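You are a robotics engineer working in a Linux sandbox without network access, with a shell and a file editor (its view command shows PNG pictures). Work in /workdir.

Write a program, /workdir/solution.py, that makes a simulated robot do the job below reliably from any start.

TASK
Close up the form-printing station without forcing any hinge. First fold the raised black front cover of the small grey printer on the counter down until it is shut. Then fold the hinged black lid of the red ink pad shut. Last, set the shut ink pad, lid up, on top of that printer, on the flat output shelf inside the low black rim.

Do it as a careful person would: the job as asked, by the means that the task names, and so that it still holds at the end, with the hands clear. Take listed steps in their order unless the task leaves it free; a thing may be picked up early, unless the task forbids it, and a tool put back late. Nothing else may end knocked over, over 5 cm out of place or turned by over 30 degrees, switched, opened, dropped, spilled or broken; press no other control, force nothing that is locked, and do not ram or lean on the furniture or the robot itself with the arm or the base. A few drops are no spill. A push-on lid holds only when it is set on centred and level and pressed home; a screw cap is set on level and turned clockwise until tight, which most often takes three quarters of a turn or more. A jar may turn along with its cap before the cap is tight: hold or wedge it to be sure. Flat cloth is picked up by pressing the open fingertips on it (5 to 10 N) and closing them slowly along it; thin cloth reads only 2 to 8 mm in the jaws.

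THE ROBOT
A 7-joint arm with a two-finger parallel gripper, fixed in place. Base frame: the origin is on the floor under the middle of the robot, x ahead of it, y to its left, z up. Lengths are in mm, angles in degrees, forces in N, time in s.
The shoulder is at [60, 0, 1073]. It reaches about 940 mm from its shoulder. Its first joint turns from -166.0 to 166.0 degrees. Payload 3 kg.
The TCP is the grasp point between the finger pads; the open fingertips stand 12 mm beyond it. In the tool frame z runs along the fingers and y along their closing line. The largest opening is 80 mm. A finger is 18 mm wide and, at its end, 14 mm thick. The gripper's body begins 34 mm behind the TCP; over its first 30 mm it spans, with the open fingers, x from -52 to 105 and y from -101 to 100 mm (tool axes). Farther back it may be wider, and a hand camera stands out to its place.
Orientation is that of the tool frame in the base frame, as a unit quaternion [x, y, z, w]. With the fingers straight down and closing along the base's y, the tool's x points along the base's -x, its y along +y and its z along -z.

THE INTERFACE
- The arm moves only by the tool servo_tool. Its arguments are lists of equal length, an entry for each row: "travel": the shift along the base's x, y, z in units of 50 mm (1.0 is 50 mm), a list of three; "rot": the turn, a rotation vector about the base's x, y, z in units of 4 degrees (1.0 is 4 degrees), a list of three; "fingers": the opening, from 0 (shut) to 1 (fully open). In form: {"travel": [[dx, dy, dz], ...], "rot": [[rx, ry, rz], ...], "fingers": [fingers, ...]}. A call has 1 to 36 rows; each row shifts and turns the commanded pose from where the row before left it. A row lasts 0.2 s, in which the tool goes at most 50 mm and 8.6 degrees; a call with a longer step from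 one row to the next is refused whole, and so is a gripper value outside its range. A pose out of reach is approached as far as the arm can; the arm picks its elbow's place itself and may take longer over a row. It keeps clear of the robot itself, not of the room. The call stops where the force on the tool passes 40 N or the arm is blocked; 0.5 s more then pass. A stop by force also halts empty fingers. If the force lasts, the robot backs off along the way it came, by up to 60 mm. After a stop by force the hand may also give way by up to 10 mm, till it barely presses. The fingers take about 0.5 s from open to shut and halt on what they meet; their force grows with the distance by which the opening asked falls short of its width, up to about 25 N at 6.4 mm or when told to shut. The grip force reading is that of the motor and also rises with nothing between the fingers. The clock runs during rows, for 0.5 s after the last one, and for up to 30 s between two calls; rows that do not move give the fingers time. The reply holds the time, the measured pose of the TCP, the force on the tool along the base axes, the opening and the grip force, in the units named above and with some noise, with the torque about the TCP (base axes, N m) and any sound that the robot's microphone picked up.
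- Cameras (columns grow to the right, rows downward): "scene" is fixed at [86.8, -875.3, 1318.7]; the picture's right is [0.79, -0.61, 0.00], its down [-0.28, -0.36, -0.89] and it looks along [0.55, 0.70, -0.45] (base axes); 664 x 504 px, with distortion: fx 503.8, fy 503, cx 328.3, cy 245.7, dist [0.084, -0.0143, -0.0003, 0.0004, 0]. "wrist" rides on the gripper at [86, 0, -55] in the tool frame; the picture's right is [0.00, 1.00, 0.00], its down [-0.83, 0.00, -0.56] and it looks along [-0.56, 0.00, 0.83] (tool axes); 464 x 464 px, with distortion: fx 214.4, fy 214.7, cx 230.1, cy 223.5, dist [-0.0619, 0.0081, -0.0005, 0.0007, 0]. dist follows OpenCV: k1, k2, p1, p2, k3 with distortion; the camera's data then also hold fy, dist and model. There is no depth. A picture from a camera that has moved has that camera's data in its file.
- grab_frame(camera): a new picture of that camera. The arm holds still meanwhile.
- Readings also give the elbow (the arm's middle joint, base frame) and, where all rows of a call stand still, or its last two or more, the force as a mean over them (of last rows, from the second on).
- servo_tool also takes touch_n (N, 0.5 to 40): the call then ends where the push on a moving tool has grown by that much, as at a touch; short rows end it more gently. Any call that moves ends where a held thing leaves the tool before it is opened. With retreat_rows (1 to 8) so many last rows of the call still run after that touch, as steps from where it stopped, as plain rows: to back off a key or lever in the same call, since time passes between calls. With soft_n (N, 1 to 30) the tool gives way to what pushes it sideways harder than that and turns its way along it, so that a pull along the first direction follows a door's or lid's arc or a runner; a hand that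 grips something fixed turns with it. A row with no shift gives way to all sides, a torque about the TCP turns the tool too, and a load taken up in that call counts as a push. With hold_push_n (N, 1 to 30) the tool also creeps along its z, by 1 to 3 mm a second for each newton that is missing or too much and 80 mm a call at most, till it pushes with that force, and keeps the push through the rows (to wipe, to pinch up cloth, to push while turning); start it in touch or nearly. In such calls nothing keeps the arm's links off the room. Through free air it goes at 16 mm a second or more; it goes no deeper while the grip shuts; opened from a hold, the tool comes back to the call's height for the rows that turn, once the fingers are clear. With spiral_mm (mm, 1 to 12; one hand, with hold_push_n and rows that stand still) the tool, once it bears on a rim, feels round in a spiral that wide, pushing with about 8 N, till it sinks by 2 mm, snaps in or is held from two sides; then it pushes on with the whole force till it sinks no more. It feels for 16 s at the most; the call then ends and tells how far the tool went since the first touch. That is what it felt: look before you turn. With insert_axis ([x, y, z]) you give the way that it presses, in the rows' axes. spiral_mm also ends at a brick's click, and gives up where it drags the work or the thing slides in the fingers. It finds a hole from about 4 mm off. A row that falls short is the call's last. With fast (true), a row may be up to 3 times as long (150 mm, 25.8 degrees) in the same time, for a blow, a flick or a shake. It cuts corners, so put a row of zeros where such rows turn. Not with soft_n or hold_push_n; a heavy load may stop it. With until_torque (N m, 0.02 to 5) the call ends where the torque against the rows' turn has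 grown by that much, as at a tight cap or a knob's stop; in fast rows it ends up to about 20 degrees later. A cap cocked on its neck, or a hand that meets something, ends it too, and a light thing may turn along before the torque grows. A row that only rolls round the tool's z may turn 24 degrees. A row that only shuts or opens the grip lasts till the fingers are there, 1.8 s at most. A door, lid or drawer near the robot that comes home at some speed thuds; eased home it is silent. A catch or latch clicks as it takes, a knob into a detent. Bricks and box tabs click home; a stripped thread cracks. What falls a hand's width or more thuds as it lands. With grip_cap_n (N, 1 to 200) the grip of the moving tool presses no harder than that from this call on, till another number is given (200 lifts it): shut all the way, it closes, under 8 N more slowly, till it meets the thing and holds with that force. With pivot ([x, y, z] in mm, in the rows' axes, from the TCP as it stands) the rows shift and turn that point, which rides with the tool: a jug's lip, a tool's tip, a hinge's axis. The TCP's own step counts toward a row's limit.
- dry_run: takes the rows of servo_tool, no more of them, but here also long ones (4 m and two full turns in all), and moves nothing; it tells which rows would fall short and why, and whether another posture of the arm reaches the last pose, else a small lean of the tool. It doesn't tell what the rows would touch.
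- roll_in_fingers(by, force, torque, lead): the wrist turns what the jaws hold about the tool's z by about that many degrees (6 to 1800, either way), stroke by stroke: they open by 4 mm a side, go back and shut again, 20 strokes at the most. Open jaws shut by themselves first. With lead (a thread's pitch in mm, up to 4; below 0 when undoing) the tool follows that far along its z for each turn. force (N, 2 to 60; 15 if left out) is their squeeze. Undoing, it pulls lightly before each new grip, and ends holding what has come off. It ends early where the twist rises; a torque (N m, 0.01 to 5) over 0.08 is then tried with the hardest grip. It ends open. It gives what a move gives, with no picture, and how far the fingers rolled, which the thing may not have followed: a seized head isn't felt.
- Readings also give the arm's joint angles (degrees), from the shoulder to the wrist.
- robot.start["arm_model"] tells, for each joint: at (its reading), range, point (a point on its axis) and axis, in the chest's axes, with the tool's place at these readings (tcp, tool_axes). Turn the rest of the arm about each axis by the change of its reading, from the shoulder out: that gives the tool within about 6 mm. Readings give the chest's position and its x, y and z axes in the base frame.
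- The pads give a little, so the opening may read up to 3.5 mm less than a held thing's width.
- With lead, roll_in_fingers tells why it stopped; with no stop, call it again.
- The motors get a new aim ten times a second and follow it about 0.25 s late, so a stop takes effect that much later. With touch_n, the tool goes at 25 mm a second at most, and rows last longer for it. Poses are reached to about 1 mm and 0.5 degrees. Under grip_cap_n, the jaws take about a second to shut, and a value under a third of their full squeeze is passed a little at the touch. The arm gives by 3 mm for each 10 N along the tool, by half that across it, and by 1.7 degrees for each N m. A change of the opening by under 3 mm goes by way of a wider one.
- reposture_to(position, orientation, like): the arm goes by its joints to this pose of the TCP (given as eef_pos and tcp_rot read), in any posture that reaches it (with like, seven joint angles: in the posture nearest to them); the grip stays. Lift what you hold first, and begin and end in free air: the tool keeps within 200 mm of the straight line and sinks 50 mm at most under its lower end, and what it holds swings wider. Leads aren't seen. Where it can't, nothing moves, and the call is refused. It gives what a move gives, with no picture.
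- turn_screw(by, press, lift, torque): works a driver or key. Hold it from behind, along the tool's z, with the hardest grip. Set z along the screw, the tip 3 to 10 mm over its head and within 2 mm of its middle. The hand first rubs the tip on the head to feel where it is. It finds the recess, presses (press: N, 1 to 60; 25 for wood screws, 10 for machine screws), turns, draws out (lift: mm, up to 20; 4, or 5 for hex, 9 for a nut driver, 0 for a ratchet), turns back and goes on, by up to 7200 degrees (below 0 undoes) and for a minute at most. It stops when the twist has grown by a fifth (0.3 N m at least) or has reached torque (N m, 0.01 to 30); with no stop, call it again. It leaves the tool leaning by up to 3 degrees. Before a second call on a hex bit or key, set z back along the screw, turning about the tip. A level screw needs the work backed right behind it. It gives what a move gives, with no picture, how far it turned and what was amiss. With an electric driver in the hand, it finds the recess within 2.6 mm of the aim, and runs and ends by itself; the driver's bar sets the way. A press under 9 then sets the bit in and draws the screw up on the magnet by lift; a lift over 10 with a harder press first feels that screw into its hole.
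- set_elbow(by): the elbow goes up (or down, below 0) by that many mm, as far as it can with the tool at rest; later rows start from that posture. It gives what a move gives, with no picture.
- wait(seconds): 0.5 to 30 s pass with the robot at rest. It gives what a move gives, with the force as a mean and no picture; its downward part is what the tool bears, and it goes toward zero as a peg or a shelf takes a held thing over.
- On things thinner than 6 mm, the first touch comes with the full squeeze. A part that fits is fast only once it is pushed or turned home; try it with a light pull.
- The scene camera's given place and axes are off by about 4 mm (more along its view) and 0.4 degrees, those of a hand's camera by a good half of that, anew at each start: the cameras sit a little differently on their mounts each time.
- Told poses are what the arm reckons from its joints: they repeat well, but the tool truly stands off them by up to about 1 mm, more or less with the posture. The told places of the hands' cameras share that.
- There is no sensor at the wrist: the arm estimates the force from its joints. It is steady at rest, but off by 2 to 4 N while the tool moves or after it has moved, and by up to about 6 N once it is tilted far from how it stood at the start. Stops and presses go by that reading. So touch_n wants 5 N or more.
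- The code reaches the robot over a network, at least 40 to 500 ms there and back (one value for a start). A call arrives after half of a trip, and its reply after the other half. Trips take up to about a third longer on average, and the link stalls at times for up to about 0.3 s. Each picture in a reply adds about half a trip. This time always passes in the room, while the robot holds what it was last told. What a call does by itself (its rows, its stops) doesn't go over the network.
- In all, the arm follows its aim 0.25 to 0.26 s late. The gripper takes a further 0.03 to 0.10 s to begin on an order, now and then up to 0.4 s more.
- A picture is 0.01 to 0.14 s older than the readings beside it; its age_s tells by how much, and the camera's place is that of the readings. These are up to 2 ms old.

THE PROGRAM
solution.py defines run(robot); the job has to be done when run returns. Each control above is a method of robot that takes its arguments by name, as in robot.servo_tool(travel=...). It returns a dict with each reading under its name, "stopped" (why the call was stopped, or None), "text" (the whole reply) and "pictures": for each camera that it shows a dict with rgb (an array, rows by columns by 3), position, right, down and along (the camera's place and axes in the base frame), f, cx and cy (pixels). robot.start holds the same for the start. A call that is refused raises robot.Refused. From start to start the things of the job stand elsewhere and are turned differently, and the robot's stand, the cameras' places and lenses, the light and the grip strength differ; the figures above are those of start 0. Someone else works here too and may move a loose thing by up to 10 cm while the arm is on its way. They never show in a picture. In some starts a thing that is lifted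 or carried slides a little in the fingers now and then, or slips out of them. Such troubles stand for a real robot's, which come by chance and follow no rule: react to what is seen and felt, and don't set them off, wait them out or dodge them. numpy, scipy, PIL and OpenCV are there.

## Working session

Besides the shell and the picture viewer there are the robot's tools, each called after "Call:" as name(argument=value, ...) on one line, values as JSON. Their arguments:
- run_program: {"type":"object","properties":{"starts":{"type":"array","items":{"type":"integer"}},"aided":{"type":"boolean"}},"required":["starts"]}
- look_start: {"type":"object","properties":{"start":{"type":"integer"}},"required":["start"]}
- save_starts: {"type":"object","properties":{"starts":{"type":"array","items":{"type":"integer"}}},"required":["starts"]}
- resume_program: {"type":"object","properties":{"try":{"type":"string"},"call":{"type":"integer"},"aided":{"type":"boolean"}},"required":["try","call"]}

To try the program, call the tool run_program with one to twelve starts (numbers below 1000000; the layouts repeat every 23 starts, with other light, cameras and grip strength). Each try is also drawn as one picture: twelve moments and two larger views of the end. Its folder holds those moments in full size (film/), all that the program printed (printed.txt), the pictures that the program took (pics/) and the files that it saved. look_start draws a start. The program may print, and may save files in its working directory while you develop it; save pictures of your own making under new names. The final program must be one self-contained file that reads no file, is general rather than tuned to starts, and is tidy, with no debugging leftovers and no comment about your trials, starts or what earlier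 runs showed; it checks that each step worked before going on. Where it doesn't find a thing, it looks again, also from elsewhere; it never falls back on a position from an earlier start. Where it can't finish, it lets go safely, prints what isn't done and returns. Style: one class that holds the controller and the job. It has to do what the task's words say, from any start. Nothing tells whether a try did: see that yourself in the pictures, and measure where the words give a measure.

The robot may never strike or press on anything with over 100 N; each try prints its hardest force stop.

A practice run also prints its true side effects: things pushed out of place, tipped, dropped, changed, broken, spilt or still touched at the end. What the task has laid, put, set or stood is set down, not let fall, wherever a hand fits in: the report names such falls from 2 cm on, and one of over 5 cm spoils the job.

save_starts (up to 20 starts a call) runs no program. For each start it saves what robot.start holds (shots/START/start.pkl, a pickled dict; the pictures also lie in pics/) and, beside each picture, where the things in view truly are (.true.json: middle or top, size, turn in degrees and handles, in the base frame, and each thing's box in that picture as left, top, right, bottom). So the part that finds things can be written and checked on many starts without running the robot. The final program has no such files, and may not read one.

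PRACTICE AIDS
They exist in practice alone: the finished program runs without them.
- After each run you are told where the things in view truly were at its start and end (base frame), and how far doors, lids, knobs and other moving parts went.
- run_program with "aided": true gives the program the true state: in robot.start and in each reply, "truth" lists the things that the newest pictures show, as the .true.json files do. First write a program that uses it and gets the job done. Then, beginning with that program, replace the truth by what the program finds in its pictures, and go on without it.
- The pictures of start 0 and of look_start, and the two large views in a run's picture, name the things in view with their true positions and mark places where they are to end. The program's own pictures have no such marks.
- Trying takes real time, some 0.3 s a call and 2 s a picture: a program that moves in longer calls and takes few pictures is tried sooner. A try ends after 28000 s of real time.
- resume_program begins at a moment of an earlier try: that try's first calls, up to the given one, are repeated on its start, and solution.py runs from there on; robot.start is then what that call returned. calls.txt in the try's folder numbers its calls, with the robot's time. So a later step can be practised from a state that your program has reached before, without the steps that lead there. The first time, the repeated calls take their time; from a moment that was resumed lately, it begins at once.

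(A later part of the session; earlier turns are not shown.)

View /workdir/m307.png

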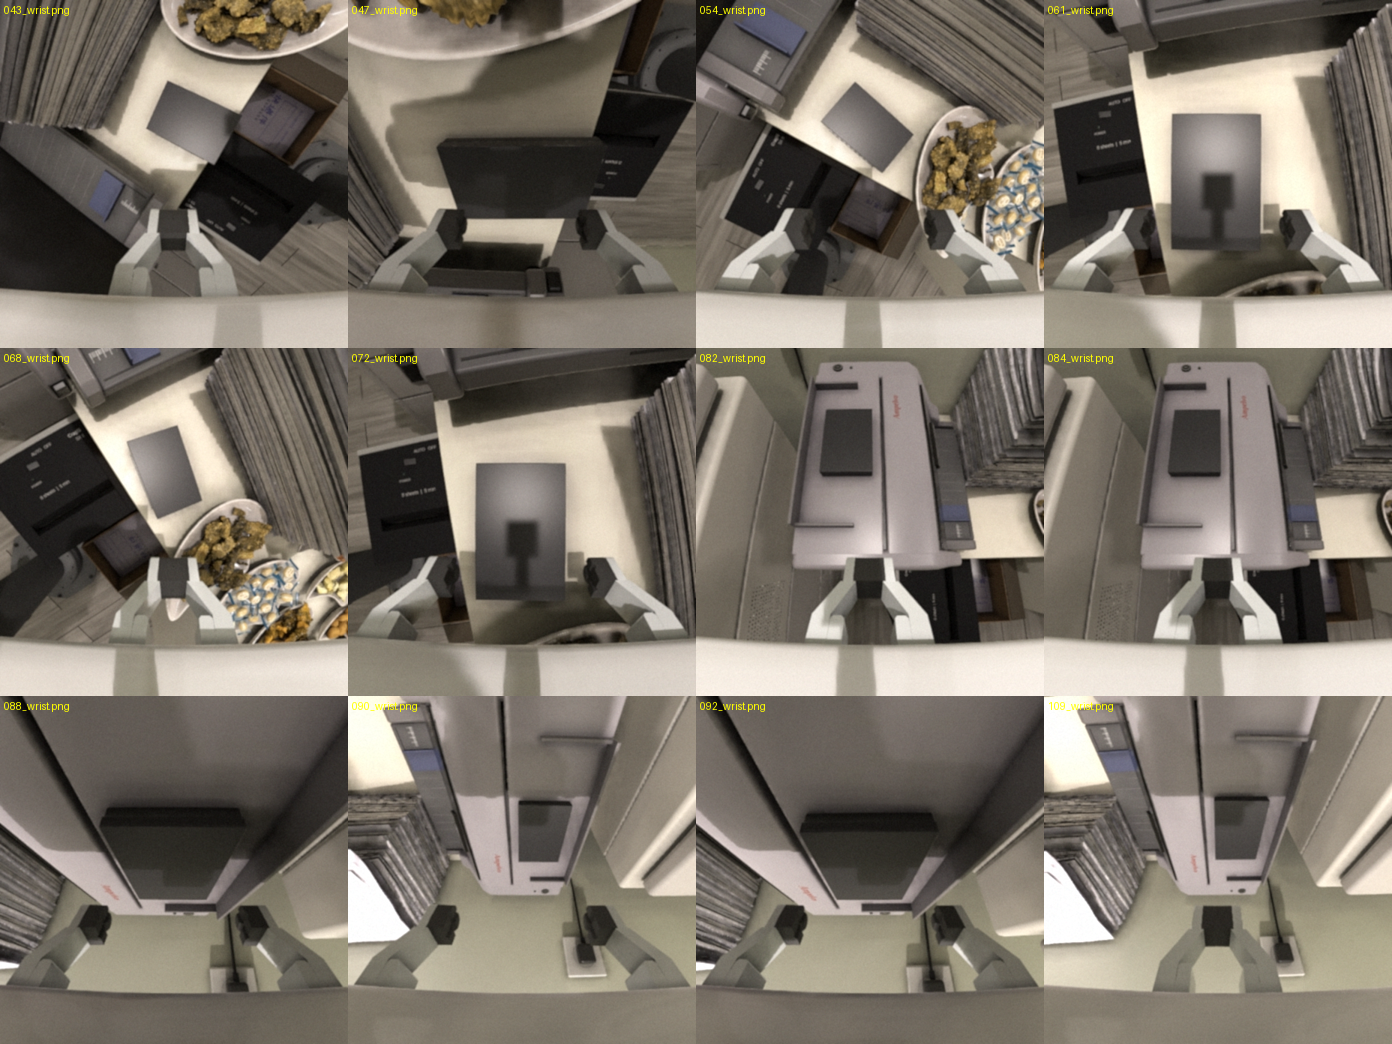

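Call:
run_program(starts=[309,310,312,313,314,315,316,317,318,319,322,343])

```text
start 309: the program ran to its end; ended at 191 s after 70 calls; force stops 0; side effects: none; picture: runs/032_start309/film.png
truly, at the start (base frame, mm): printer cover middle [752.0, 170.0, 937.0], turned to 80.0 degrees (shut 0.0, open 135.0); ink pad lid middle [648.0, 54.0, 802.0], turned to 105.1 degrees (shut 0.0, open 178.0); ink pad middle [662.0, 4.0, 766.0], turned 16.0 degrees; printer output shelf top [750.0, 360.0, 931.0], turned -90.0 degrees; top sheet of the pile middle [877.0, -64.0, 1030.0], its own corners [[765.0, 71.0, 1005.0], [757.0, -190.0, 1056.0], [988.0, -198.0, 1058.0], [997.0, 66.0, 1027.0]], 100% lying open; wad of forms middle [869.0, -63.0, 1014.0], turned -90.0 degrees; wad of forms middle [886.0, -63.0, 999.0], turned -90.0 degrees; wad of forms middle [882.0, -61.0, 986.0], turned -90.0 degrees; paper guide middle [674.0, 142.0, 813.0], slid to 0.0 (shut 0.0, open 34.0); printer power switch middle [586.0, 135.0, 789.0], turned to -12.0 degrees (shut -12.0, open 12.0); wad of forms middle [875.0, -58.0, 970.0], turned -90.0 degrees; wad of forms middle [872.0, -54.0, 944.0], turned -90.0 degrees
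truly, at the end (base frame, mm): printer cover middle [752.0, 198.0, 871.0], turned to -0.0 degrees (shut 0.0, open 135.0); ink pad lid middle [726.0, 352.0, 945.0], turned to -0.0 degrees (shut 0.0, open 178.0); ink pad middle [726.0, 352.0, 937.0], turned 0.0 degrees; printer output shelf top [750.0, 360.0, 931.0], turned -90.0 degrees; form printer middle [763.0, 261.0, 857.0], turned -90.0 degrees; print key middle [930.0, 380.0, 932.0], slid to -0.0 (shut 0.0, open 2.0); form printer plug middle [994.0, 465.0, 1060.0], turned -90.0 degrees; paper guide middle [674.0, 143.0, 813.0], slid to 0.0 (shut 0.0, open 34.0); printer power switch middle [586.0, 135.0, 789.0], turned to -12.0 degrees (shut -12.0, open 12.0); form printer cord middle [969.0, 462.0, 859.0]; wad of forms middle [869.0, -63.0, 1014.0], turned -90.0 degrees; top sheet of the pile middle [877.0, -64.0, 1030.0], its own corners [[765.0, 71.0, 1005.0], [757.0, -190.0, 1056.0], [988.0, -198.0, 1058.0], [997.0, 66.0, 1027.0]], 100% lying open
truly, parts that move: printer cover turns from 0 (shut) to 135 (open) degrees: 80 at the start, -0 to 80 on the way, -0 at the end; ink pad lid turns from 0 (shut) to 178 (open) degrees: 105.1 at the start, -0 to 105.2 on the way, -0 at the end; paper guide slides from 0 (shut) to 34 (open) mm: 0 at the start, 0 to 0 on the way, 0 at the end; printer power switch turns from -12 (shut) to 12 (open) degrees: -12 at the start, -12 to -12 on the way, -12 at the end; print key slides from 0 (shut) to 2 (open) mm: -0 at the start, -0 to -0 on the way, -0 at the end
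Done: the cover and the ink pad are shut, and the pad lies on the output shelf.

start 310: the program ran to its end; ended at 163 s after 52 calls; force stops 0; side effects: none; picture: runs/032_start310/film.png
truly, at the start (base frame, mm): printer cover middle [340.0, 722.0, 937.0], turned to 80.0 degrees (shut 0.0, open 135.0); ink pad lid middle [340.0, 516.0, 802.0], turned to 105.1 degrees (shut 0.0, open 178.0); ink pad middle [384.0, 543.0, 766.0], turned 122.0 degrees; printer output shelf top [205.0, 856.0, 931.0], turned -45.0 degrees; fish skin crisp middle [456.0, 428.0, 798.0], turned -108.0 degrees; fish skin crisp middle [469.0, 386.0, 793.0], turned -153.0 degrees; fish skin crisp middle [467.0, 461.0, 797.0], turned -110.0 degrees; fish skin crisp middle [453.0, 351.0, 784.0], turned -99.0 degrees; fish skin crisp middle [489.0, 440.0, 802.0], turned -127.0 degrees; fish skin crisp middle [450.0, 406.0, 781.0], turned -96.0 degrees; fish skin crisp middle [490.0, 414.0, 797.0], turned -103.0 degrees; fish skin crisp middle [473.0, 416.0, 789.0], turned -127.0 degrees; fish skin crisp middle [453.0, 363.0, 781.0], turned -92.0 degrees; fish skin crisp middle [468.0, 441.0, 790.0], turned -117.0 degrees; fish skin crisp middle [507.0, 421.0, 803.0], turned -108.0 degrees; top sheet of the pile middle [594.0, 646.0, 1030.0], its own corners [[419.0, 662.0, 1005.0], [598.0, 472.0, 1056.0], [768.0, 630.0, 1058.0], [588.0, 823.0, 1027.0]], 100% lying open
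truly, at the end (base frame, mm): printer cover middle [320.0, 743.0, 871.0], turned to -0.0 degrees (shut 0.0, open 135.0); ink pad lid middle [213.0, 851.0, 945.0], turned to -0.0 degrees (shut 0.0, open 178.0); ink pad middle [213.0, 851.0, 937.0], turned 45.0 degrees; printer output shelf top [205.0, 856.0, 931.0], turned -45.0 degrees; form printer middle [284.0, 795.0, 857.0], turned -45.0 degrees; paper guide middle [305.0, 648.0, 813.0], slid to 0.0 (shut 0.0, open 34.0); printer power switch middle [248.0, 581.0, 789.0], turned to -12.0 degrees (shut -12.0, open 12.0); print key middle [318.0, 997.0, 932.0], slid to -0.0 (shut 0.0, open 2.0); copy key middle [-290.0, 728.0, 986.0], slid to -0.0 (shut 0.0, open 2.0); form printer plug middle [303.0, 1103.0, 1060.0], turned -45.0 degrees
truly, parts that move: printer cover turns from 0 (shut) to 135 (open) degrees: 80 at the start, -0 to 80 on the way, -0 at the end; ink pad lid turns from 0 (shut) to 178 (open) degrees: 105.1 at the start, -0 to 105.1 on the way, -0 at the end; paper guide slides from 0 (shut) to 34 (open) mm: 0 at the start, 0 to 0 on the way, 0 at the end; print key slides from 0 (shut) to 2 (open) mm: -0 at the start, -0 to -0 on the way, -0 at the end; printer power switch turns from -12 (shut) to 12 (open) degrees: -12 at the start, -12 to -12 on the way, -12 at the end; copy key slides from 0 (shut) to 2 (open) mm: -0 at the start, -0 to -0 on the way, -0 at the end
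Done: the cover and the ink pad are shut, and the pad lies on the output shelf.

start 312: the program ran to its end; ended at 225 s after 85 calls; force stops 0; side effects: ink pad was dropped, not set down; ink pad was let fall 5 cm into its place; picture: runs/032_start312/film.png
truly, at the start (base frame, mm): printer cover middle [752.0, 170.0, 937.0], turned to 80.0 degrees (shut 0.0, open 135.0); ink pad lid middle [650.0, -29.0, 802.0], turned to 105.1 degrees (shut 0.0, open 178.0); ink pad middle [640.0, 22.0, 766.0], turned -169.0 degrees; printer output shelf top [750.0, 360.0, 931.0], turned -90.0 degrees; printer power switch middle [586.0, 135.0, 789.0], turned to -12.0 degrees (shut -12.0, open 12.0); paper guide middle [674.0, 142.0, 813.0], slid to 0.0 (shut 0.0, open 34.0)
truly, at the end (base frame, mm): printer cover middle [752.0, 198.0, 871.0], turned to -0.0 degrees (shut 0.0, open 135.0); ink pad lid middle [752.0, 352.0, 945.0], turned to -0.0 degrees (shut 0.0, open 178.0); ink pad middle [752.0, 352.0, 937.0], turned -180.0 degrees; printer output shelf top [750.0, 360.0, 931.0], turned -90.0 degrees; form printer middle [763.0, 261.0, 857.0], turned -90.0 degrees; print key middle [930.0, 380.0, 932.0], slid to -0.0 (shut 0.0, open 2.0); form printer plug middle [994.0, 465.0, 1060.0], turned -90.0 degrees; paper guide middle [674.0, 142.0, 813.0], slid to 0.0 (shut 0.0, open 34.0); printer power switch middle [586.0, 135.0, 789.0], turned to -12.0 degrees (shut -12.0, open 12.0); form printer cord middle [969.0, 461.0, 859.0]; wad of forms middle [869.0, -64.0, 1014.0], turned -90.0 degrees; top sheet of the pile middle [877.0, -64.0, 1030.0], its own corners [[765.0, 71.0, 1005.0], [757.0, -190.0, 1056.0], [988.0, -198.0,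 1058.0], [997.0, 66.0, 1027.0]], 100% lying open; wad of forms middle [886.0, -64.0, 999.0], turned -90.0 degrees
truly, parts that move: printer cover turns from 0 (shut) to 135 (open) degrees: 80 at the start, -0 to 80 on the way, -0 at the end; ink pad lid turns from 0 (shut) to 178 (open) degrees: 105.1 at the start, -0 to 105.1 on the way, -0 at the end; printer power switch turns from -12 (shut) to 12 (open) degrees: -12 at the start, -12 to -12 on the way, -12 at the end; paper guide slides from 0 (shut) to 34 (open) mm: 0 at the start, 0 to 0 on the way, 0 at the end; print key slides from 0 (shut) to 2 (open) mm: -0 at the start, -0 to -0 on the way, -0 at the end; copier lid turns from 0 (shut) to 80 (open) degrees: -0 at the start, -0 to -0 on the way, -0 at the end; copy key slides from 0 (shut) to 2 (open) mm: -0 at the start, -0 to -0 on the way, -0 at the end
Done: the cover and the ink pad are shut, and the pad lies on the output shelf.
The pad left the fingers on the way and looks alike either way up: check that its lid is on top.

start 313: the program ran to its end; ended at 181 s after 51 calls; force stops 0; side effects: none; picture: runs/032_start313/film.png
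truly, at the start (base frame, mm): printer cover middle [340.0, 722.0, 937.0], turned to 80.0 degrees (shut 0.0, open 135.0); ink pad lid middle [349.0, 523.0, 802.0], turned to 105.1 degrees (shut 0.0, open 178.0); ink pad middle [397.0, 540.0, 766.0], turned 110.0 degrees; printer output shelf top [205.0, 856.0, 931.0], turned -45.0 degrees; printer power switch middle [248.0, 581.0, 789.0], turned to -12.0 degrees (shut -12.0, open 12.0); paper guide middle [305.0, 648.0, 813.0], slid to 0.0 (shut 0.0, open 34.0)
truly, at the end (base frame, mm): printer cover middle [320.0, 743.0, 871.0], turned to -0.0 degrees (shut 0.0, open 135.0); ink pad lid middle [177.0, 817.0, 945.0], turned to -0.0 degrees (shut 0.0, open 178.0); ink pad middle [177.0, 817.0, 937.0], turned -135.0 degrees; printer output shelf top [205.0, 856.0, 931.0], turned -45.0 degrees; form printer middle [284.0, 795.0, 857.0], turned -45.0 degrees; paper guide middle [305.0, 648.0, 813.0], slid to 0.0 (shut 0.0, open 34.0); printer power switch middle [248.0, 581.0, 789.0], turned to -12.0 degrees (shut -12.0, open 12.0); print key middle [318.0, 997.0, 932.0], slid to -0.0 (shut 0.0, open 2.0); copy key middle [-290.0, 728.0, 986.0], slid to -0.0 (shut 0.0, open 2.0); form printer plug middle [303.0, 1103.0, 1060.0], turned -45.0 degrees; copier lid middle [-209.0, 1035.0, 1005.0], turned to -0.0 degrees (shut 0.0, open 80.0); form printer cord middle [287.0, 1082.0, 859.0]
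truly, parts that move: printer cover turns from 0 (shut) to 135 (open) degrees: 80 at the start, -0 to 80 on the way, -0 at the end; ink pad lid turns from 0 (shut) to 178 (open) degrees: 105.1 at the start, -0 to 105.1 on the way, -0 at the end; printer power switch turns from -12 (shut) to 12 (open) degrees: -12 at the start, -12 to -12 on the way, -12 at the end; paper guide slides from 0 (shut) to 34 (open) mm: 0 at the start, 0 to 0 on the way, 0 at the end; print key slides from 0 (shut) to 2 (open) mm: -0 at the start, -0 to -0 on the way, -0 at the end; copier lid turns from 0 (shut) to 80 (open) degrees: -0 at the start, -0 to -0 on the way, -0 at the end; copy key slides from 0 (shut) to 2 (open) mm: -0 at the start, -0 to -0 on the way, -0 at the end
Done: the cover and the ink pad are shut, and the pad lies on the output shelf.

start 314: the program ran to its end; ended at 238 s after 118 calls; force stops 0; side effects: none; picture: runs/032_start314/film.png
truly, at the start (base frame, mm): printer cover middle [340.0, 722.0, 937.0], turned to 80.0 degrees (shut 0.0, open 135.0); ink pad lid middle [378.0, 531.0, 802.0], turned to 105.1 degrees (shut 0.0, open 178.0); ink pad middle [423.0, 556.0, 766.0], turned 119.0 degrees; printer output shelf top [205.0, 856.0, 931.0], turned -45.0 degrees; copy key middle [-290.0, 728.0, 986.0], slid to -0.0 (shut 0.0, open 2.0); printer power switch middle [248.0, 581.0, 789.0], turned to -12.0 degrees (shut -12.0, open 12.0)
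truly, at the end (base frame, mm): printer cover middle [320.0, 743.0, 871.0], turned to -0.0 degrees (shut 0.0, open 135.0); ink pad lid middle [383.0, 517.0, 774.0], turned to -0.0 degrees (shut 0.0, open 178.0); ink pad middle [383.0, 517.0, 766.0], turned 127.0 degrees; printer output shelf top [205.0, 856.0, 931.0], turned -45.0 degrees; fish skin crisp middle [456.0, 428.0, 798.0], turned -108.0 degrees; fish skin crisp middle [467.0, 461.0, 797.0], turned -110.0 degrees; fish skin crisp middle [468.0, 441.0, 790.0], turned -117.0 degrees; fish skin crisp middle [450.0, 406.0, 781.0], turned -96.0 degrees; fish skin crisp middle [473.0, 416.0, 789.0], turned -127.0 degrees; fish skin crisp middle [489.0, 440.0, 802.0], turned -127.0 degrees; fish skin crisp middle [469.0, 386.0, 793.0], turned -153.0 degrees; fish skin crisp middle [456.0, 402.0, 774.0], turned -124.0 degrees; fish skin crisp middle [490.0, 414.0, 797.0], turned -103.0 degrees; fish skin crisp middle [490.0, 468.0, 792.0], turned -104.0 degrees; fish skin crisp middle [453.0, 363.0, 781.0], turned -92.0 degrees; fish skin crisp middle [491.0, 431.0, 790.0], turned -119.0 degrees
truly, parts that move: printer cover turns from 0 (shut) to 135 (open) degrees: 80 at the start, -0 to 80 on the way, -0 at the end; ink pad lid turns from 0 (shut) to 178 (open) degrees: 105.1 at the start, -0 to 105.1 on the way, -0 at the end; copy key slides from 0 (shut) to 2 (open) mm: -0 at the start, -0 to -0 on the way, -0 at the end; printer power switch turns from -12 (shut) to 12 (open) degrees: -12 at the start, -12 to -12 on the way, -12 at the end; paper guide slides from 0 (shut) to 34 (open) mm: 0 at the start, 0 to 0 on the way, 0 at the end; print key slides from 0 (shut) to 2 (open) mm: -0 at the start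, -0 to -0 on the way, -0 at the end
Stopped: the ink pad wouldn't be brought inside the rim. Not done: set the ink pad on the shelf.

start 315: the program ran to its end; ended at 163 s after 59 calls; force stops 0; side effects: none; picture: runs/032_start315/film.png
truly, at the start (base frame, mm): printer cover middle [411.0, 723.0, 937.0], turned to 80.0 degrees (shut 0.0, open 135.0); ink pad lid middle [433.0, 498.0, 802.0], turned to 105.1 degrees (shut 0.0, open 178.0); ink pad middle [464.0, 539.0, 766.0], turned 143.0 degrees; printer output shelf top [275.0, 856.0, 931.0], turned -45.0 degrees
truly, at the end (base frame, mm): printer cover middle [391.0, 743.0, 871.0], turned to -0.0 degrees (shut 0.0, open 135.0); ink pad lid middle [266.0, 833.0, 945.0], turned to -0.0 degrees (shut 0.0, open 178.0); ink pad middle [266.0, 833.0, 937.0], turned -135.0 degrees; printer output shelf top [275.0, 856.0, 931.0], turned -45.0 degrees; form printer middle [355.0, 795.0, 857.0], turned -45.0 degrees; paper guide middle [376.0, 648.0, 813.0], slid to 0.0 (shut 0.0, open 34.0); printer power switch middle [319.0, 581.0, 789.0], turned to -12.0 degrees (shut -12.0, open 12.0); print key middle [389.0, 997.0, 932.0], slid to -0.0 (shut 0.0, open 2.0); form printer plug middle [374.0, 1103.0, 1060.0], turned -45.0 degrees
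truly, parts that move: printer cover turns from 0 (shut) to 135 (open) degrees: 80 at the start, -0 to 80 on the way, -0 at the end; ink pad lid turns from 0 (shut) to 178 (open) degrees: 105.1 at the start, -0 to 105.1 on the way, -0 at the end; paper guide slides from 0 (shut) to 34 (open) mm: 0 at the start, 0 to 0 on the way, 0 at the end; printer power switch turns from -12 (shut) to 12 (open) degrees: -12 at the start, -12 to -12 on the way, -12 at the end; print key slides from 0 (shut) to 2 (open) mm: -0 at the start, -0 to -0 on the way, -0 at the end
Done: the cover and the ink pad are shut, and the pad lies on the output shelf.

start 316: the program ran to its end; ended at 156 s after 46 calls; force stops 0; side effects: none; picture: runs/032_start316/film.png
truly, at the start (base frame, mm): printer cover middle [320.0, -752.0, 937.0], turned to 80.0 degrees (shut 0.0, open 135.0); ink pad lid middle [175.0, -676.0, 802.0], turned to 105.1 degrees (shut 0.0, open 178.0); ink pad middle [176.0, -624.0, 766.0], turned 179.0 degrees; printer output shelf top [510.0, -750.0, 931.0], turned -180.0 degrees; wrapped sweet middle [-119.0, -595.0, 788.0], turned 138.0 degrees; fish skin crisp middle [-44.0, -641.0, 799.0], turned 76.0 degrees; fish skin crisp middle [-9.0, -605.0, 793.0], turned 72.0 degrees; wrapped sweet middle [-111.0, -636.0, 794.0], turned 71.0 degrees; fish skin crisp middle [-22.0, -569.0, 784.0], turned 126.0 degrees; wrapped sweet middle [-142.0, -625.0, 792.0], turned 168.0 degrees; fish skin crisp middle [-11.0, -656.0, 803.0], turned 117.0 degrees; wrapped sweet middle [-131.0, -582.0, 779.0], turned 98.0 degrees; top sheet of the pile middle [86.0, -877.0, 1030.0], its own corners [[221.0, -765.0, 1005.0], [-40.0, -757.0, 1056.0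], [-48.0, -988.0, 1058.0], [216.0, -997.0, 1027.0]], 100% lying open; fish skin crisp middle [-4.0, -639.0, 797.0], turned 122.0 degrees; wrapped sweet middle [-81.0, -651.0, 792.0], turned 85.0 degrees; wrapped sweet middle [-130.0, -609.0, 783.0], turned 126.0 degrees
truly, at the end (base frame, mm): printer cover middle [348.0, -752.0, 871.0], turned to -0.0 degrees (shut 0.0, open 135.0); ink pad lid middle [503.0, -702.0, 945.0], turned to -0.0 degrees (shut 0.0, open 178.0); ink pad middle [503.0, -702.0, 937.0], turned 90.0 degrees; printer output shelf top [510.0, -750.0, 931.0], turned 180.0 degrees; form printer middle [411.0, -763.0, 857.0], turned 180.0 degrees; paper guide middle [293.0, -674.0, 813.0], slid to 0.0 (shut 0.0, open 34.0); printer power switch middle [285.0, -586.0, 789.0], turned to -12.0 degrees (shut -12.0, open 12.0); print key middle [530.0, -930.0, 932.0], slid to -0.0 (shut 0.0, open 2.0); copy key middle [770.0, -310.0, 986.0], slid to -0.0 (shut 0.0, open 2.0); form printer plug middle [615.0, -994.0, 1060.0], turned 180.0 degrees; copier lid middle [930.0, -584.0, 1005.0], turned to -0.0 degrees (shut 0.0, open 80.0); form printer cord middle [612.0, -969.0, 859.0]
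truly, parts that move: printer cover turns from 0 (shut) to 135 (open) degrees: 80 at the start, -0 to 80 on the way, -0 at the end; ink pad lid turns from 0 (shut) to 178 (open) degrees: 105.1 at the start, -0 to 105.1 on the way, -0 at the end; paper guide slides from 0 (shut) to 34 (open) mm: 0 at the start, 0 to 0 on the way, 0 at the end; print key slides from 0 (shut) to 2 (open) mm: -0 at the start, -0 to -0 on the way, -0 at the end; printer power switch turns from -12 (shut) to 12 (open) degrees: -12 at the start, -12 to -12 on the way, -12 at the end; copy key slides from 0 (shut) to 2 (open) mm: -0 at the start, -0 to -0 on the way, -0 at the end; copier lid turns from 0 (shut) to 80 (open) degrees: -0 at the start, -0 to -0 on the way, -0 at the end
Done: the cover and the ink pad are shut, and the pad lies on the output shelf.

start 317: the program ran to its end; ended at 211 s after 69 calls; force stops 0; side effects: none; picture: runs/032_start317/film.png
truly, at the start (base frame, mm): printer cover middle [341.0, 722.0, 937.0], turned to 80.0 degrees (shut 0.0, open 135.0); ink pad lid middle [354.0, 584.0, 802.0], turned to 105.1 degrees (shut 0.0, open 178.0); ink pad middle [387.0, 544.0, 766.0], turned 40.0 degrees; printer output shelf top [205.0, 856.0, 931.0], turned -45.0 degrees; top sheet of the pile middle [594.0, 646.0, 1030.0], its own corners [[420.0, 662.0, 1005.0], [599.0, 472.0, 1056.0], [768.0, 629.0, 1058.0], [588.0, 822.0, 1027.0]], 100% lying open; wad of forms middle [589.0, 640.0, 1014.0], turned -45.0 degrees; wad of forms middle [601.0, 653.0, 999.0], turned -45.0 degrees; wad of forms middle [596.0, 651.0, 986.0], turned -45.0 degrees; wad of forms middle [589.0, 649.0, 970.0], turned -45.0 degrees; wad of forms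 middle [584.0, 649.0, 944.0], turned -45.0 degrees
truly, at the end (base frame, mm): printer cover middle [320.0, 743.0, 871.0], turned to -0.0 degrees (shut 0.0, open 135.0); ink pad lid middle [193.0, 831.0, 945.0], turned to -0.0 degrees (shut 0.0, open 178.0); ink pad middle [193.0, 831.0, 937.0], turned 45.0 degrees; printer output shelf top [205.0, 856.0, 931.0], turned -45.0 degrees; form printer middle [284.0, 795.0, 857.0], turned -45.0 degrees; paper guide middle [305.0, 648.0, 813.0], slid to 0.0 (shut 0.0, open 34.0); printer power switch middle [248.0, 581.0, 789.0], turned to -12.0 degrees (shut -12.0, open 12.0); print key middle [318.0, 997.0, 932.0], slid to -0.0 (shut 0.0, open 2.0); form printer plug middle [303.0, 1102.0, 1060.0], turned -45.0 degrees
truly, parts that move: printer cover turns from 0 (shut) to 135 (open) degrees: 80 at the start, -0 to 80 on the way, -0 at the end; ink pad lid turns from 0 (shut) to 178 (open) degrees: 105.1 at the start, -0 to 105.1 on the way, -0 at the end; paper guide slides from 0 (shut) to 34 (open) mm: 0 at the start, 0 to 0 on the way, 0 at the end; print key slides from 0 (shut) to 2 (open) mm: -0 at the start, -0 to -0 on the way, -0 at the end; printer power switch turns from -12 (shut) to 12 (open) degrees: -12 at the start, -12 to -12 on the way, -12 at the end
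Done: the cover and the ink pad are shut, and the pad lies on the output shelf.
The pad left the fingers on the way and looks alike either way up: check that its lid is on top.

start 318: the program ran to its end; ended at 197 s after 59 calls; force stops 0; side effects: none; picture: runs/032_start318/film.png
truly, at the start (base frame, mm): printer cover middle [341.0, 722.0, 937.0], turned to 80.0 degrees (shut 0.0, open 135.0); ink pad lid middle [394.0, 513.0, 802.0], turned to 105.1 degrees (shut 0.0, open 178.0); ink pad middle [371.0, 559.0, 766.0], turned -154.0 degrees; printer output shelf top [205.0, 856.0, 931.0], turned -45.0 degrees; fish skin crisp middle [469.0, 386.0, 793.0], turned -153.0 degrees; fish skin crisp middle [453.0, 351.0, 784.0], turned -99.0 degrees; fish skin crisp middle [519.0, 387.0, 799.0], turned -149.0 degrees; fish skin crisp middle [456.0, 428.0, 798.0], turned -108.0 degrees; fish skin crisp middle [507.0, 421.0, 803.0], turned -108.0 degrees; fish skin crisp middle [490.0, 414.0, 797.0], turned -103.0 degrees; top sheet of the pile middle [594.0, 646.0, 1030.0], its own corners [[420.0, 662.0, 1005.0], [599.0, 472.0, 1056.0], [768.0, 629.0, 1058.0], [588.0, 822.0, 1027.0]], 100% lying open; fish skin crisp middle [453.0, 363.0, 781.0], turned -92.0 degrees; fish skin crisp middle [489.0, 440.0, 802.0], turned -127.0 degrees; fish skin crisp middle [493.0, 399.0, 789.0], turned -143.0 degrees; fish skin crisp middle [483.0, 378.0, 784.0], turned -137.0 degrees; fish skin crisp middle [510.0, 416.0, 796.0], turned -114.0 degrees
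truly, at the end (base frame, mm): printer cover middle [320.0, 743.0, 871.0], turned to -0.0 degrees (shut 0.0, open 135.0); ink pad lid middle [213.0, 848.0, 945.0], turned to -0.0 degrees (shut 0.0, open 178.0); ink pad middle [213.0, 848.0, 937.0], turned -135.0 degrees; printer output shelf top [205.0, 856.0, 931.0], turned -45.0 degrees; form printer middle [284.0, 795.0, 857.0], turned -45.0 degrees; paper guide middle [305.0, 648.0, 813.0], slid to 0.0 (shut 0.0, open 34.0); print key middle [318.0, 997.0, 932.0], slid to -0.0 (shut 0.0, open 2.0); printer power switch middle [248.0, 581.0, 789.0], turned to -12.0 degrees (shut -12.0, open 12.0); copy key middle [-290.0, 728.0, 986.0], slid to -0.0 (shut 0.0, open 2.0); form printer plug middle [303.0, 1102.0, 1060.0], turned -45.0 degrees; copier lid middle [-209.0, 1036.0, 1005.0], turned to -0.0 degrees (shut 0.0, open 80.0); form printer cord middle [288.0, 1082.0, 859.0]
truly, parts that move: printer cover turns from 0 (shut) to 135 (open) degrees: 80 at the start, -0 to 80 on the way, -0 at the end; ink pad lid turns from 0 (shut) to 178 (open) degrees: 105.1 at the start, -0 to 105.1 on the way, -0 at the end; paper guide slides from 0 (shut) to 34 (open) mm: 0 at the start, 0 to 0 on the way, 0 at the end; printer power switch turns from -12 (shut) to 12 (open) degrees: -12 at the start, -12 to -12 on the way, -12 at the end; print key slides from 0 (shut) to 2 (open) mm: -0 at the start, -0 to -0 on the way, -0 at the end; copy key slides from 0 (shut) to 2 (open) mm: -0 at the start, -0 to -0 on the way, -0 at the end; copier lid turns from 0 (shut) to 80 (open) degrees: -0 at the start, -0 to -0 on the way, -0 at the end
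Done: the cover and the ink pad are shut, and the pad lies on the output shelf.

start 319: the program ran to its end; ended at 200 s after 66 calls; force stops 0; side effects: none; picture: runs/032_start319/film.png
truly, at the start (base frame, mm): printer cover middle [340.0, 722.0, 937.0], turned to 80.0 degrees (shut 0.0, open 135.0); ink pad lid middle [354.0, 575.0, 802.0], turned to 105.0 degrees (shut 0.0, open 178.0); ink pad middle [370.0, 526.0, 766.0], turned 18.0 degrees; printer output shelf top [205.0, 856.0, 931.0], turned -45.0 degrees; fish skin crisp middle [453.0, 351.0, 784.0], turned -99.0 degrees; fish skin crisp middle [469.0, 386.0, 793.0], turned -153.0 degrees; fish skin crisp middle [453.0, 363.0, 781.0], turned -92.0 degrees; fish skin crisp middle [456.0, 428.0, 798.0], turned -108.0 degrees; fish skin crisp middle [450.0, 406.0, 781.0], turned -96.0 degrees; fish skin crisp middle [483.0, 378.0, 784.0], turned -137.0 degrees; fish skin crisp middle [490.0, 414.0, 797.0], turned -103.0 degrees; fish skin crisp middle [473.0, 416.0, 789.0], turned -127.0 degrees; fish skin crisp middle [519.0, 387.0, 799.0], turned -149.0 degrees
truly, at the end (base frame, mm): printer cover middle [320.0, 743.0, 871.0], turned to -0.0 degrees (shut 0.0, open 135.0); ink pad lid middle [211.0, 850.0, 945.0], turned to -0.0 degrees (shut 0.0, open 178.0); ink pad middle [211.0, 850.0, 937.0], turned 45.0 degrees; printer output shelf top [205.0, 856.0, 931.0], turned -45.0 degrees; form printer middle [284.0, 795.0, 857.0], turned -45.0 degrees; paper guide middle [305.0, 648.0, 813.0], slid to 0.0 (shut 0.0, open 34.0); printer power switch middle [248.0, 581.0, 789.0], turned to -12.0 degrees (shut -12.0, open 12.0); print key middle [318.0, 997.0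, 932.0], slid to -0.0 (shut 0.0, open 2.0); form printer plug middle [303.0, 1103.0, 1060.0], turned -45.0 degrees
truly, parts that move: printer cover turns from 0 (shut) to 135 (open) degrees: 80 at the start, -0 to 80 on the way, -0 at the end; ink pad lid turns from 0 (shut) to 178 (open) degrees: 105 at the start, -0 to 105 on the way, -0 at the end; paper guide slides from 0 (shut) to 34 (open) mm: 0 at the start, 0 to 0 on the way, 0 at the end; printer power switch turns from -12 (shut) to 12 (open) degrees: -12 at the start, -12 to -12 on the way, -12 at the end; print key slides from 0 (shut) to 2 (open) mm: -0 at the start, -0 to -0 on the way, -0 at the end; copy key slides from 0 (shut) to 2 (open) mm: -0 at the start, -0 to -0 on the way, -0 at the end
Done: the cover and the ink pad are shut, and the pad lies on the output shelf.

start 322: the program ran to its end; ended at 181 s after 65 calls; force stops 0; side effects: none; picture: runs/032_start322/film.png
truly, at the start (base frame, mm): printer cover middle [652.0, -411.0, 937.0], turned to 80.0 degrees (shut 0.0, open 135.0); ink pad lid middle [479.0, -521.0, 802.0], turned to 105.1 degrees (shut 0.0, open 178.0); ink pad middle [480.0, -469.0, 766.0], turned 179.0 degrees; printer output shelf top [785.0, -276.0, 931.0], turned -135.0 degrees
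truly, at the end (base frame, mm): printer cover middle [672.0, -391.0, 871.0], turned to -0.0 degrees (shut 0.0, open 135.0); ink pad lid middle [780.0, -281.0, 945.0], turned to -0.0 degrees (shut 0.0, open 178.0); ink pad middle [780.0, -281.0, 937.0], turned 135.0 degrees; printer output shelf top [785.0, -276.0, 931.0], turned -135.0 degrees; form printer middle [724.0, -355.0, 857.0], turned -135.0 degrees; print key middle [926.0, -389.0, 932.0], slid to -0.0 (shut 0.0, open 2.0); form printer plug middle [1032.0, -374.0, 1060.0], turned -135.0 degrees; paper guide middle [578.0, -376.0, 813.0], slid to 0.0 (shut 0.0, open 34.0); printer power switch middle [510.0, -319.0, 789.0], turned to -12.0 degrees (shut -12.0, open 12.0); form printer cord middle [1011.0, -358.0, 859.0]; wad of forms middle [570.0, -659.0, 1014.0], turned -135.0 degrees; top sheet of the pile middle [575.0, -665.0, 1030.0], its own corners [[591.0, -490.0, 1005.0], [401.0, -669.0, 1056.0], [559.0, -839.0, 1058.0], [752.0, -658.0, 1027.0]], 100% lying open; wad of forms middle [582.0, -672.0, 999.0], turned -135.0 degrees
truly, parts that move: printer cover turns from 0 (shut) to 135 (open) degrees: 80 at the start, -0 to 80 on the way, -0 at the end; ink pad lid turns from 0 (shut) to 178 (open) degrees: 105.1 at the start, -0 to 105.1 on the way, -0 at the end; paper guide slides from 0 (shut) to 34 (open) mm: 0 at the start, 0 to 0 on the way, 0 at the end; print key slides from 0 (shut) to 2 (open) mm: -0 at the start, -0 to -0 on the way, -0 at the end; printer power switch turns from -12 (shut) to 12 (open) degrees: -12 at the start, -12 to -12 on the way, -12 at the end
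Done: the cover and the ink pad are shut, and the pad lies on the output shelf.
The pad left the fingers on the way and looks alike either way up: check that its lid is on top.

start 343: the program ran to its end; ended at 129 s after 41 calls; force stops 0; side effects: none; picture: runs/032_start343/film.png
truly, at the start (base frame, mm): printer cover middle [802.0, 270.0, 937.0], turned to 80.0 degrees (shut 0.0, open 135.0); ink pad lid middle [620.0, 120.0, 802.0], turned to 105.1 degrees (shut 0.0, open 178.0); ink pad middle [672.0, 120.0, 766.0], turned 90.0 degrees; printer output shelf top [800.0, 460.0, 931.0], turned -90.0 degrees; copy key middle [360.0, 720.0, 986.0], slid to -0.0 (shut 0.0, open 2.0)
truly, at the end (base frame, mm): printer cover middle [802.0, 298.0, 871.0], turned to -0.0 degrees (shut 0.0, open 135.0); ink pad lid middle [753.0, 452.0, 945.0], turned to -0.0 degrees (shut 0.0, open 178.0); ink pad middle [753.0, 452.0, 937.0], turned 180.0 degrees; printer output shelf top [800.0, 460.0, 931.0], turned -90.0 degrees; form printer middle [813.0, 361.0, 857.0], turned -90.0 degrees; paper guide middle [724.0, 242.0, 813.0], slid to 0.0 (shut 0.0, open 34.0); printer power switch middle [636.0, 235.0, 789.0], turned to -12.0 degrees (shut -12.0, open 12.0); print key middle [980.0, 480.0, 932.0], slid to -0.0 (shut 0.0, open 2.0); copy key middle [360.0, 720.0, 986.0], slid to -0.0 (shut 0.0, open 2.0); form printer plug middle [1044.0, 565.0, 1060.0], turned -90.0 degrees; wad of forms middle [919.0, 36.0, 1014.0], turned -90.0 degrees
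truly, parts that move: printer cover turns from 0 (shut) to 135 (open) degrees: 80 at the start, -0 to 80 on the way, -0 at the end; ink pad lid turns from 0 (shut) to 178 (open) degrees: 105.1 at the start, -0 to 105.1 on the way, -0 at the end; copy key slides from 0 (shut) to 2 (open) mm: -0 at the start, -0 to -0 on the way, -0 at the end; paper guide slides from 0 (shut) to 34 (open) mm: 0 at the start, 0 to 0 on the way, 0 at the end; printer power switch turns from -12 (shut) to 12 (open) degrees: -12 at the start, -12 to -12 on the way, -12 at the end; print key slides from 0 (shut) to 2 (open) mm: -0 at the start, -0 to -0 on the way, -0 at the end; copier lid turns from 0 (shut) to 80 (open) degrees: -0 at the start, -0 to -0 on the way, -0 at the end
Done: the cover and the ink pad are shut, and the pad lies on the output shelf.
```

```bash
cd /workdir && cp solution.py sol_v6.py && cat > mont.py <<'E'
import glob,sys
from PIL import Image, ImageDraw
d,a,b=sys.argv[1],int(sys.argv[2]),int(sys.argv[3])
fs=sorted(glob.glob(f'runs/{d}/pics/*wrist.png'))[a:b]
n=len(fs);S=348
W=Image.new('RGB',(4*S,(n+3)//4*S))
for i,f in enumerate(fs):
    im=Image.open(f).convert('RGB').resize((S,S)); ImageDraw.Draw(im).text((4,4),f.split('/')[-1],fill=(255,255,0))
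    W.paste(im,(i%4*S,i//4*S))
W.save(sys.argv[4])
E
python3 mont.py 032_start314 6 22 m314.png; python3 mont.py 032_start312 6 22 m312.png; paste -sd' ' <(awk '{print $1":"$2 substr($4,1,1)}' runs/032_start314/calls.txt); echo;  paste -sd' ' <(awk '{print $1":"$2 substr($4,1,1)}' runs/032_start312/calls.txt); cat dbg.py; cat lg.sh
```

```text
1:8.2s 2:11.0s 3:11.1g 4:19.8s 5:21.8s 6:26.4s 7:30.8s 8:34.6s 9:36.1s 10:38.8s 11:38.9g 12:43.6s 13:43.8g 14:53.8s 15:53.9g 16:56.2s 17:56.3g 18:63.9s 19:68.6s 20:70.4s 21:76.0s 22:76.1g 23:80.8s 24:80.9g 25:82.8s 26:85.9s 27:89.1s 28:90.5s 29:92.5s 30:92.6g 31:96.3s 32:96.3g 33:98.3s 34:101.2s 35:102.2s 36:103.6s 37:105.7s 38:105.8g 39:108.8s 40:108.9g 41:110.8s 42:113.7s 43:114.7s 44:116.1s 45:118.1s 46:118.2g 47:122.2s 48:122.3g 49:124.2s 50:127.2s 51:128.2s 52:129.6s 53:131.9s 54:131.9g 55:135.3s 56:135.4g 57:137.3s 58:140.3s 59:141.3s 60:142.8s 61:144.8s 62:144.9g 63:148.3s 64:148.4g 65:150.4s 66:153.3s 67:154.2s 68:155.7s 69:157.9s 70:158.0g 71:161.3s 72:161.4g 73:163.4s 74:166.2s 75:167.3s 76:168.7s 77:170.9s 78:171.0g 79:174.4s 80:174.6g 81:176.5s 82:178.9s 83:179.9s 84:181.3s 85:183.6s 86:183.7g 87:187.0s 88:187.1g 89:189.1s 90:191.9s 91:192.9s 92:194.3s 93:196.5s 94:196.6g 95:201.1s 96:201.2g 97:203.2s 98:206.1s 99:207.1s 100:208.5s 101:211.2s 102:211.3g 103:215.1s 104:215.2g 105:217.2s 106:220.2s 107:221.2s 108:222.6s 109:224.8s 110:224.9g 111:228.5s 112:228.6g 113:230.5s 114:233.2s 115:234.2s 116:235.6s 117:237.8s 118:237.9g

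1:13.4s 2:16.5s 3:16.7g 4:25.6s 5:27.7s 6:32.4s 7:36.8s 8:42.0s 9:43.6s 10:47.6s 11:47.8g 12:57.6s 13:57.8g 14:62.7s 15:67.3s 16:67.5g 17:69.8s 18:69.9g 19:74.6s 20:79.1s 21:83.9s 22:85.8s 23:90.5s 24:90.6g 25:94.8s 26:95.0g 27:97.0s 28:99.3s 29:101.4s 30:102.9s 31:105.8s 32:106.0g 33:108.5s 34:111.5s 35:111.7g 36:113.7s 37:116.0s 38:122.9s 39:124.3s 40:129.1s 41:129.2g 42:131.5s 43:134.5s 44:134.7g 45:136.1s 46:138.8s 47:140.6s 48:146.1s 49:151.3s 50:155.0s 51:156.8s 52:159.1s 53:161.2s 54:161.4g 55:163.7s 56:167.5s 57:167.7g 58:170.3s 59:170.5g 60:172.8s 61:176.7s 62:176.9g 63:178.4s 64:181.0s 65:182.7s 66:185.6s 67:187.7s 68:187.8g 69:190.3s 70:192.8s 71:192.9g 72:194.4s 73:197.1s 74:198.7s 75:202.0s 76:206.0s 77:210.2s 78:211.9s 79:214.2s 80:216.0s 81:218.3s 82:221.1s 83:222.6s 84:224.8s 85:225.0g


# ---- development wrapper
import pickle as _pk, time as _tm
np.set_printoptions(precision=1, suppress=True, linewidth=220, legacy='1.25')
import builtins as _b
_log=open('log.txt','w')
def _p(*a): _b.print(*a,file=_log,flush=True)
class Dbg(StationCloser):
    def __init__(s, robot):
        super().__init__(robot); s.T = {}; s.views = []; s.upd(robot.start); s.lastpad=None
    def upd(s, r):
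        for t in r.get('truth') or []: s.T[t['name']] = t
    def tp(s):
        p = s.T.get('ink pad')
        if not p: return ''
        yaw = np.degrees(np.arctan2(s.axes[1, 0], s.axes[0, 0]))
        return f"TRUE pad {s.axes.T@(np.array(p['centre'])-s.origin)} yaw {(p['yaw']-yaw+180)%360-180:.0f} tilt {p['tilt']} lid {s.T.get('ink pad lid',{}).get('now')} cov {s.T.get('printer cover',{}).get('now')}"
    def follow(s, path, rest=1, **k):
        r = super().follow(path, rest, **k); s.upd(s.reading); d = s.reading
        _p(f"  t{d['time']} n{len(path)} {k or ''} at {s.pose()[0]} err {s.pose()[0]-path[-1][0]} F {s.axes.T@d['contact_force']} gap {d['finger_gap']} q {np.round(d['joint angles']).astype(int)} {s.tp()} {'HEARD '+str(d['heard']) if d.get('heard') else ''} {'STOP '+r[:90] if r else ''}")
        return r
    def raise_elbow(s):
        q=s.joints();super().raise_elbow()
        if abs(q[2])>35:_p('elbow',q,s.joints(),s.reading['text'][:200])
    def snap(s):
        g = s.robot.grab_frame(camera='wrist'); s.upd(g); p = g['pictures']['wrist']
        s.views.append(dict(picture=p, reading={k: v for k, v in s.reading.items() if k not in ('pictures', 'truth')}, origin=s.origin, axes=s.axes, truth=dict(s.T), pad=s.pad, held=s.holding(), tag=s.tag))
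        return s.view(p)
    tag=''
    def set_frame(s, origin, yaw):
        super().set_frame(origin, yaw)
        c = s.T.get('printer cover'); sh = s.T.get('printer output shelf')
        _p('frame', s.origin, round(np.degrees(np.arctan2(s.axes[1, 0], s.axes[0, 0])),2), 'mount', s.mount[0], ('TRUE pivot', s.axes.T@(np.array(c['pivot'])-s.origin), sh and sh['yaw']) if c else '')
    def spot_printer(s,*a):
        r=super().spot_printer(*a);_p('spot_printer',r);return r
    def spot_pad(s, *a):
        r = super().spot_pad(*a); _p('spot_pad', r, s.tp()); s.views[-1]['tag']='spot'; s.views[-1]['fit']=r; s.views[-1]['around']=a[1]; return r
    def pad_stayed(s, tol):
        s.keep=None
        r = super().pad_stayed(tol); _p('stayed', bool(r), s.keep, s.tp()); s.views[-1]['tag']='stay'; s.views[-1]['fit']=s.keep; return r
    def fit_pad(s,*a,**k):
        s.keep=super().fit_pad(*a,**k);return s.keep
    def first_workable(s, o, gap):
        t=_tm.process_time(); r = super().first_workable(o, gap)
        if not r or 'room' in r or 'worth' in r: _p('plan', r and {k: v for k, v in r.items() if k not in ('poses', 'way')}, round(_tm.process_time()-t,1),'s')
        return r
    def plan_grasp(s, g, p, *a):
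        t=_tm.process_time(); r = super().plan_grasp(g, p, *a)
        _p('grasp', r and (r['position'], r['rotation'][:,2], r['rotation'][:,0], r['release'][0], r['release'][1][:,0], round(float(r['room']),1)), 'best room', round(float(max(x['room'] for x in s.grasps(g,p))),1), round(_tm.process_time()-t,1),'s'); return r
    def fold_tray(s, p):
        _p('dangling', s.pad['yaw'], s.tp()); super().fold_tray(p)
    def fold(s, flap, plan, *a):
        r = super().fold(flap, plan, *a); _p('fold', r, 'shut pose', plan['poses'][-1][0]); return r
def run(robot):
    j = Dbg(robot); _pk.dump(robot.start, open('start.pkl', 'wb'))
    try: j.work()
    finally: _pk.dump(j.views, open('views.pkl', 'wb'))
#!/bin/bash
# compact log
sed -e 's/ q \[[^]]*\]//' -e 's/TRUE pad/P/' -e 's/stopped in row/row/' -e 's/the force on the tool changed by as much.*/touch/' -e "s/array//g" -e 's/\([0-9]\.[0-9][0-9]\)[0-9]*/\1/g' -e 's/  */ /g' -e 's/\[ /[/g' -e "s/'//g" -e 's/ err \[[^]]*\]//' runs/$1/log.txt | cut -c1-${2:-200}
```

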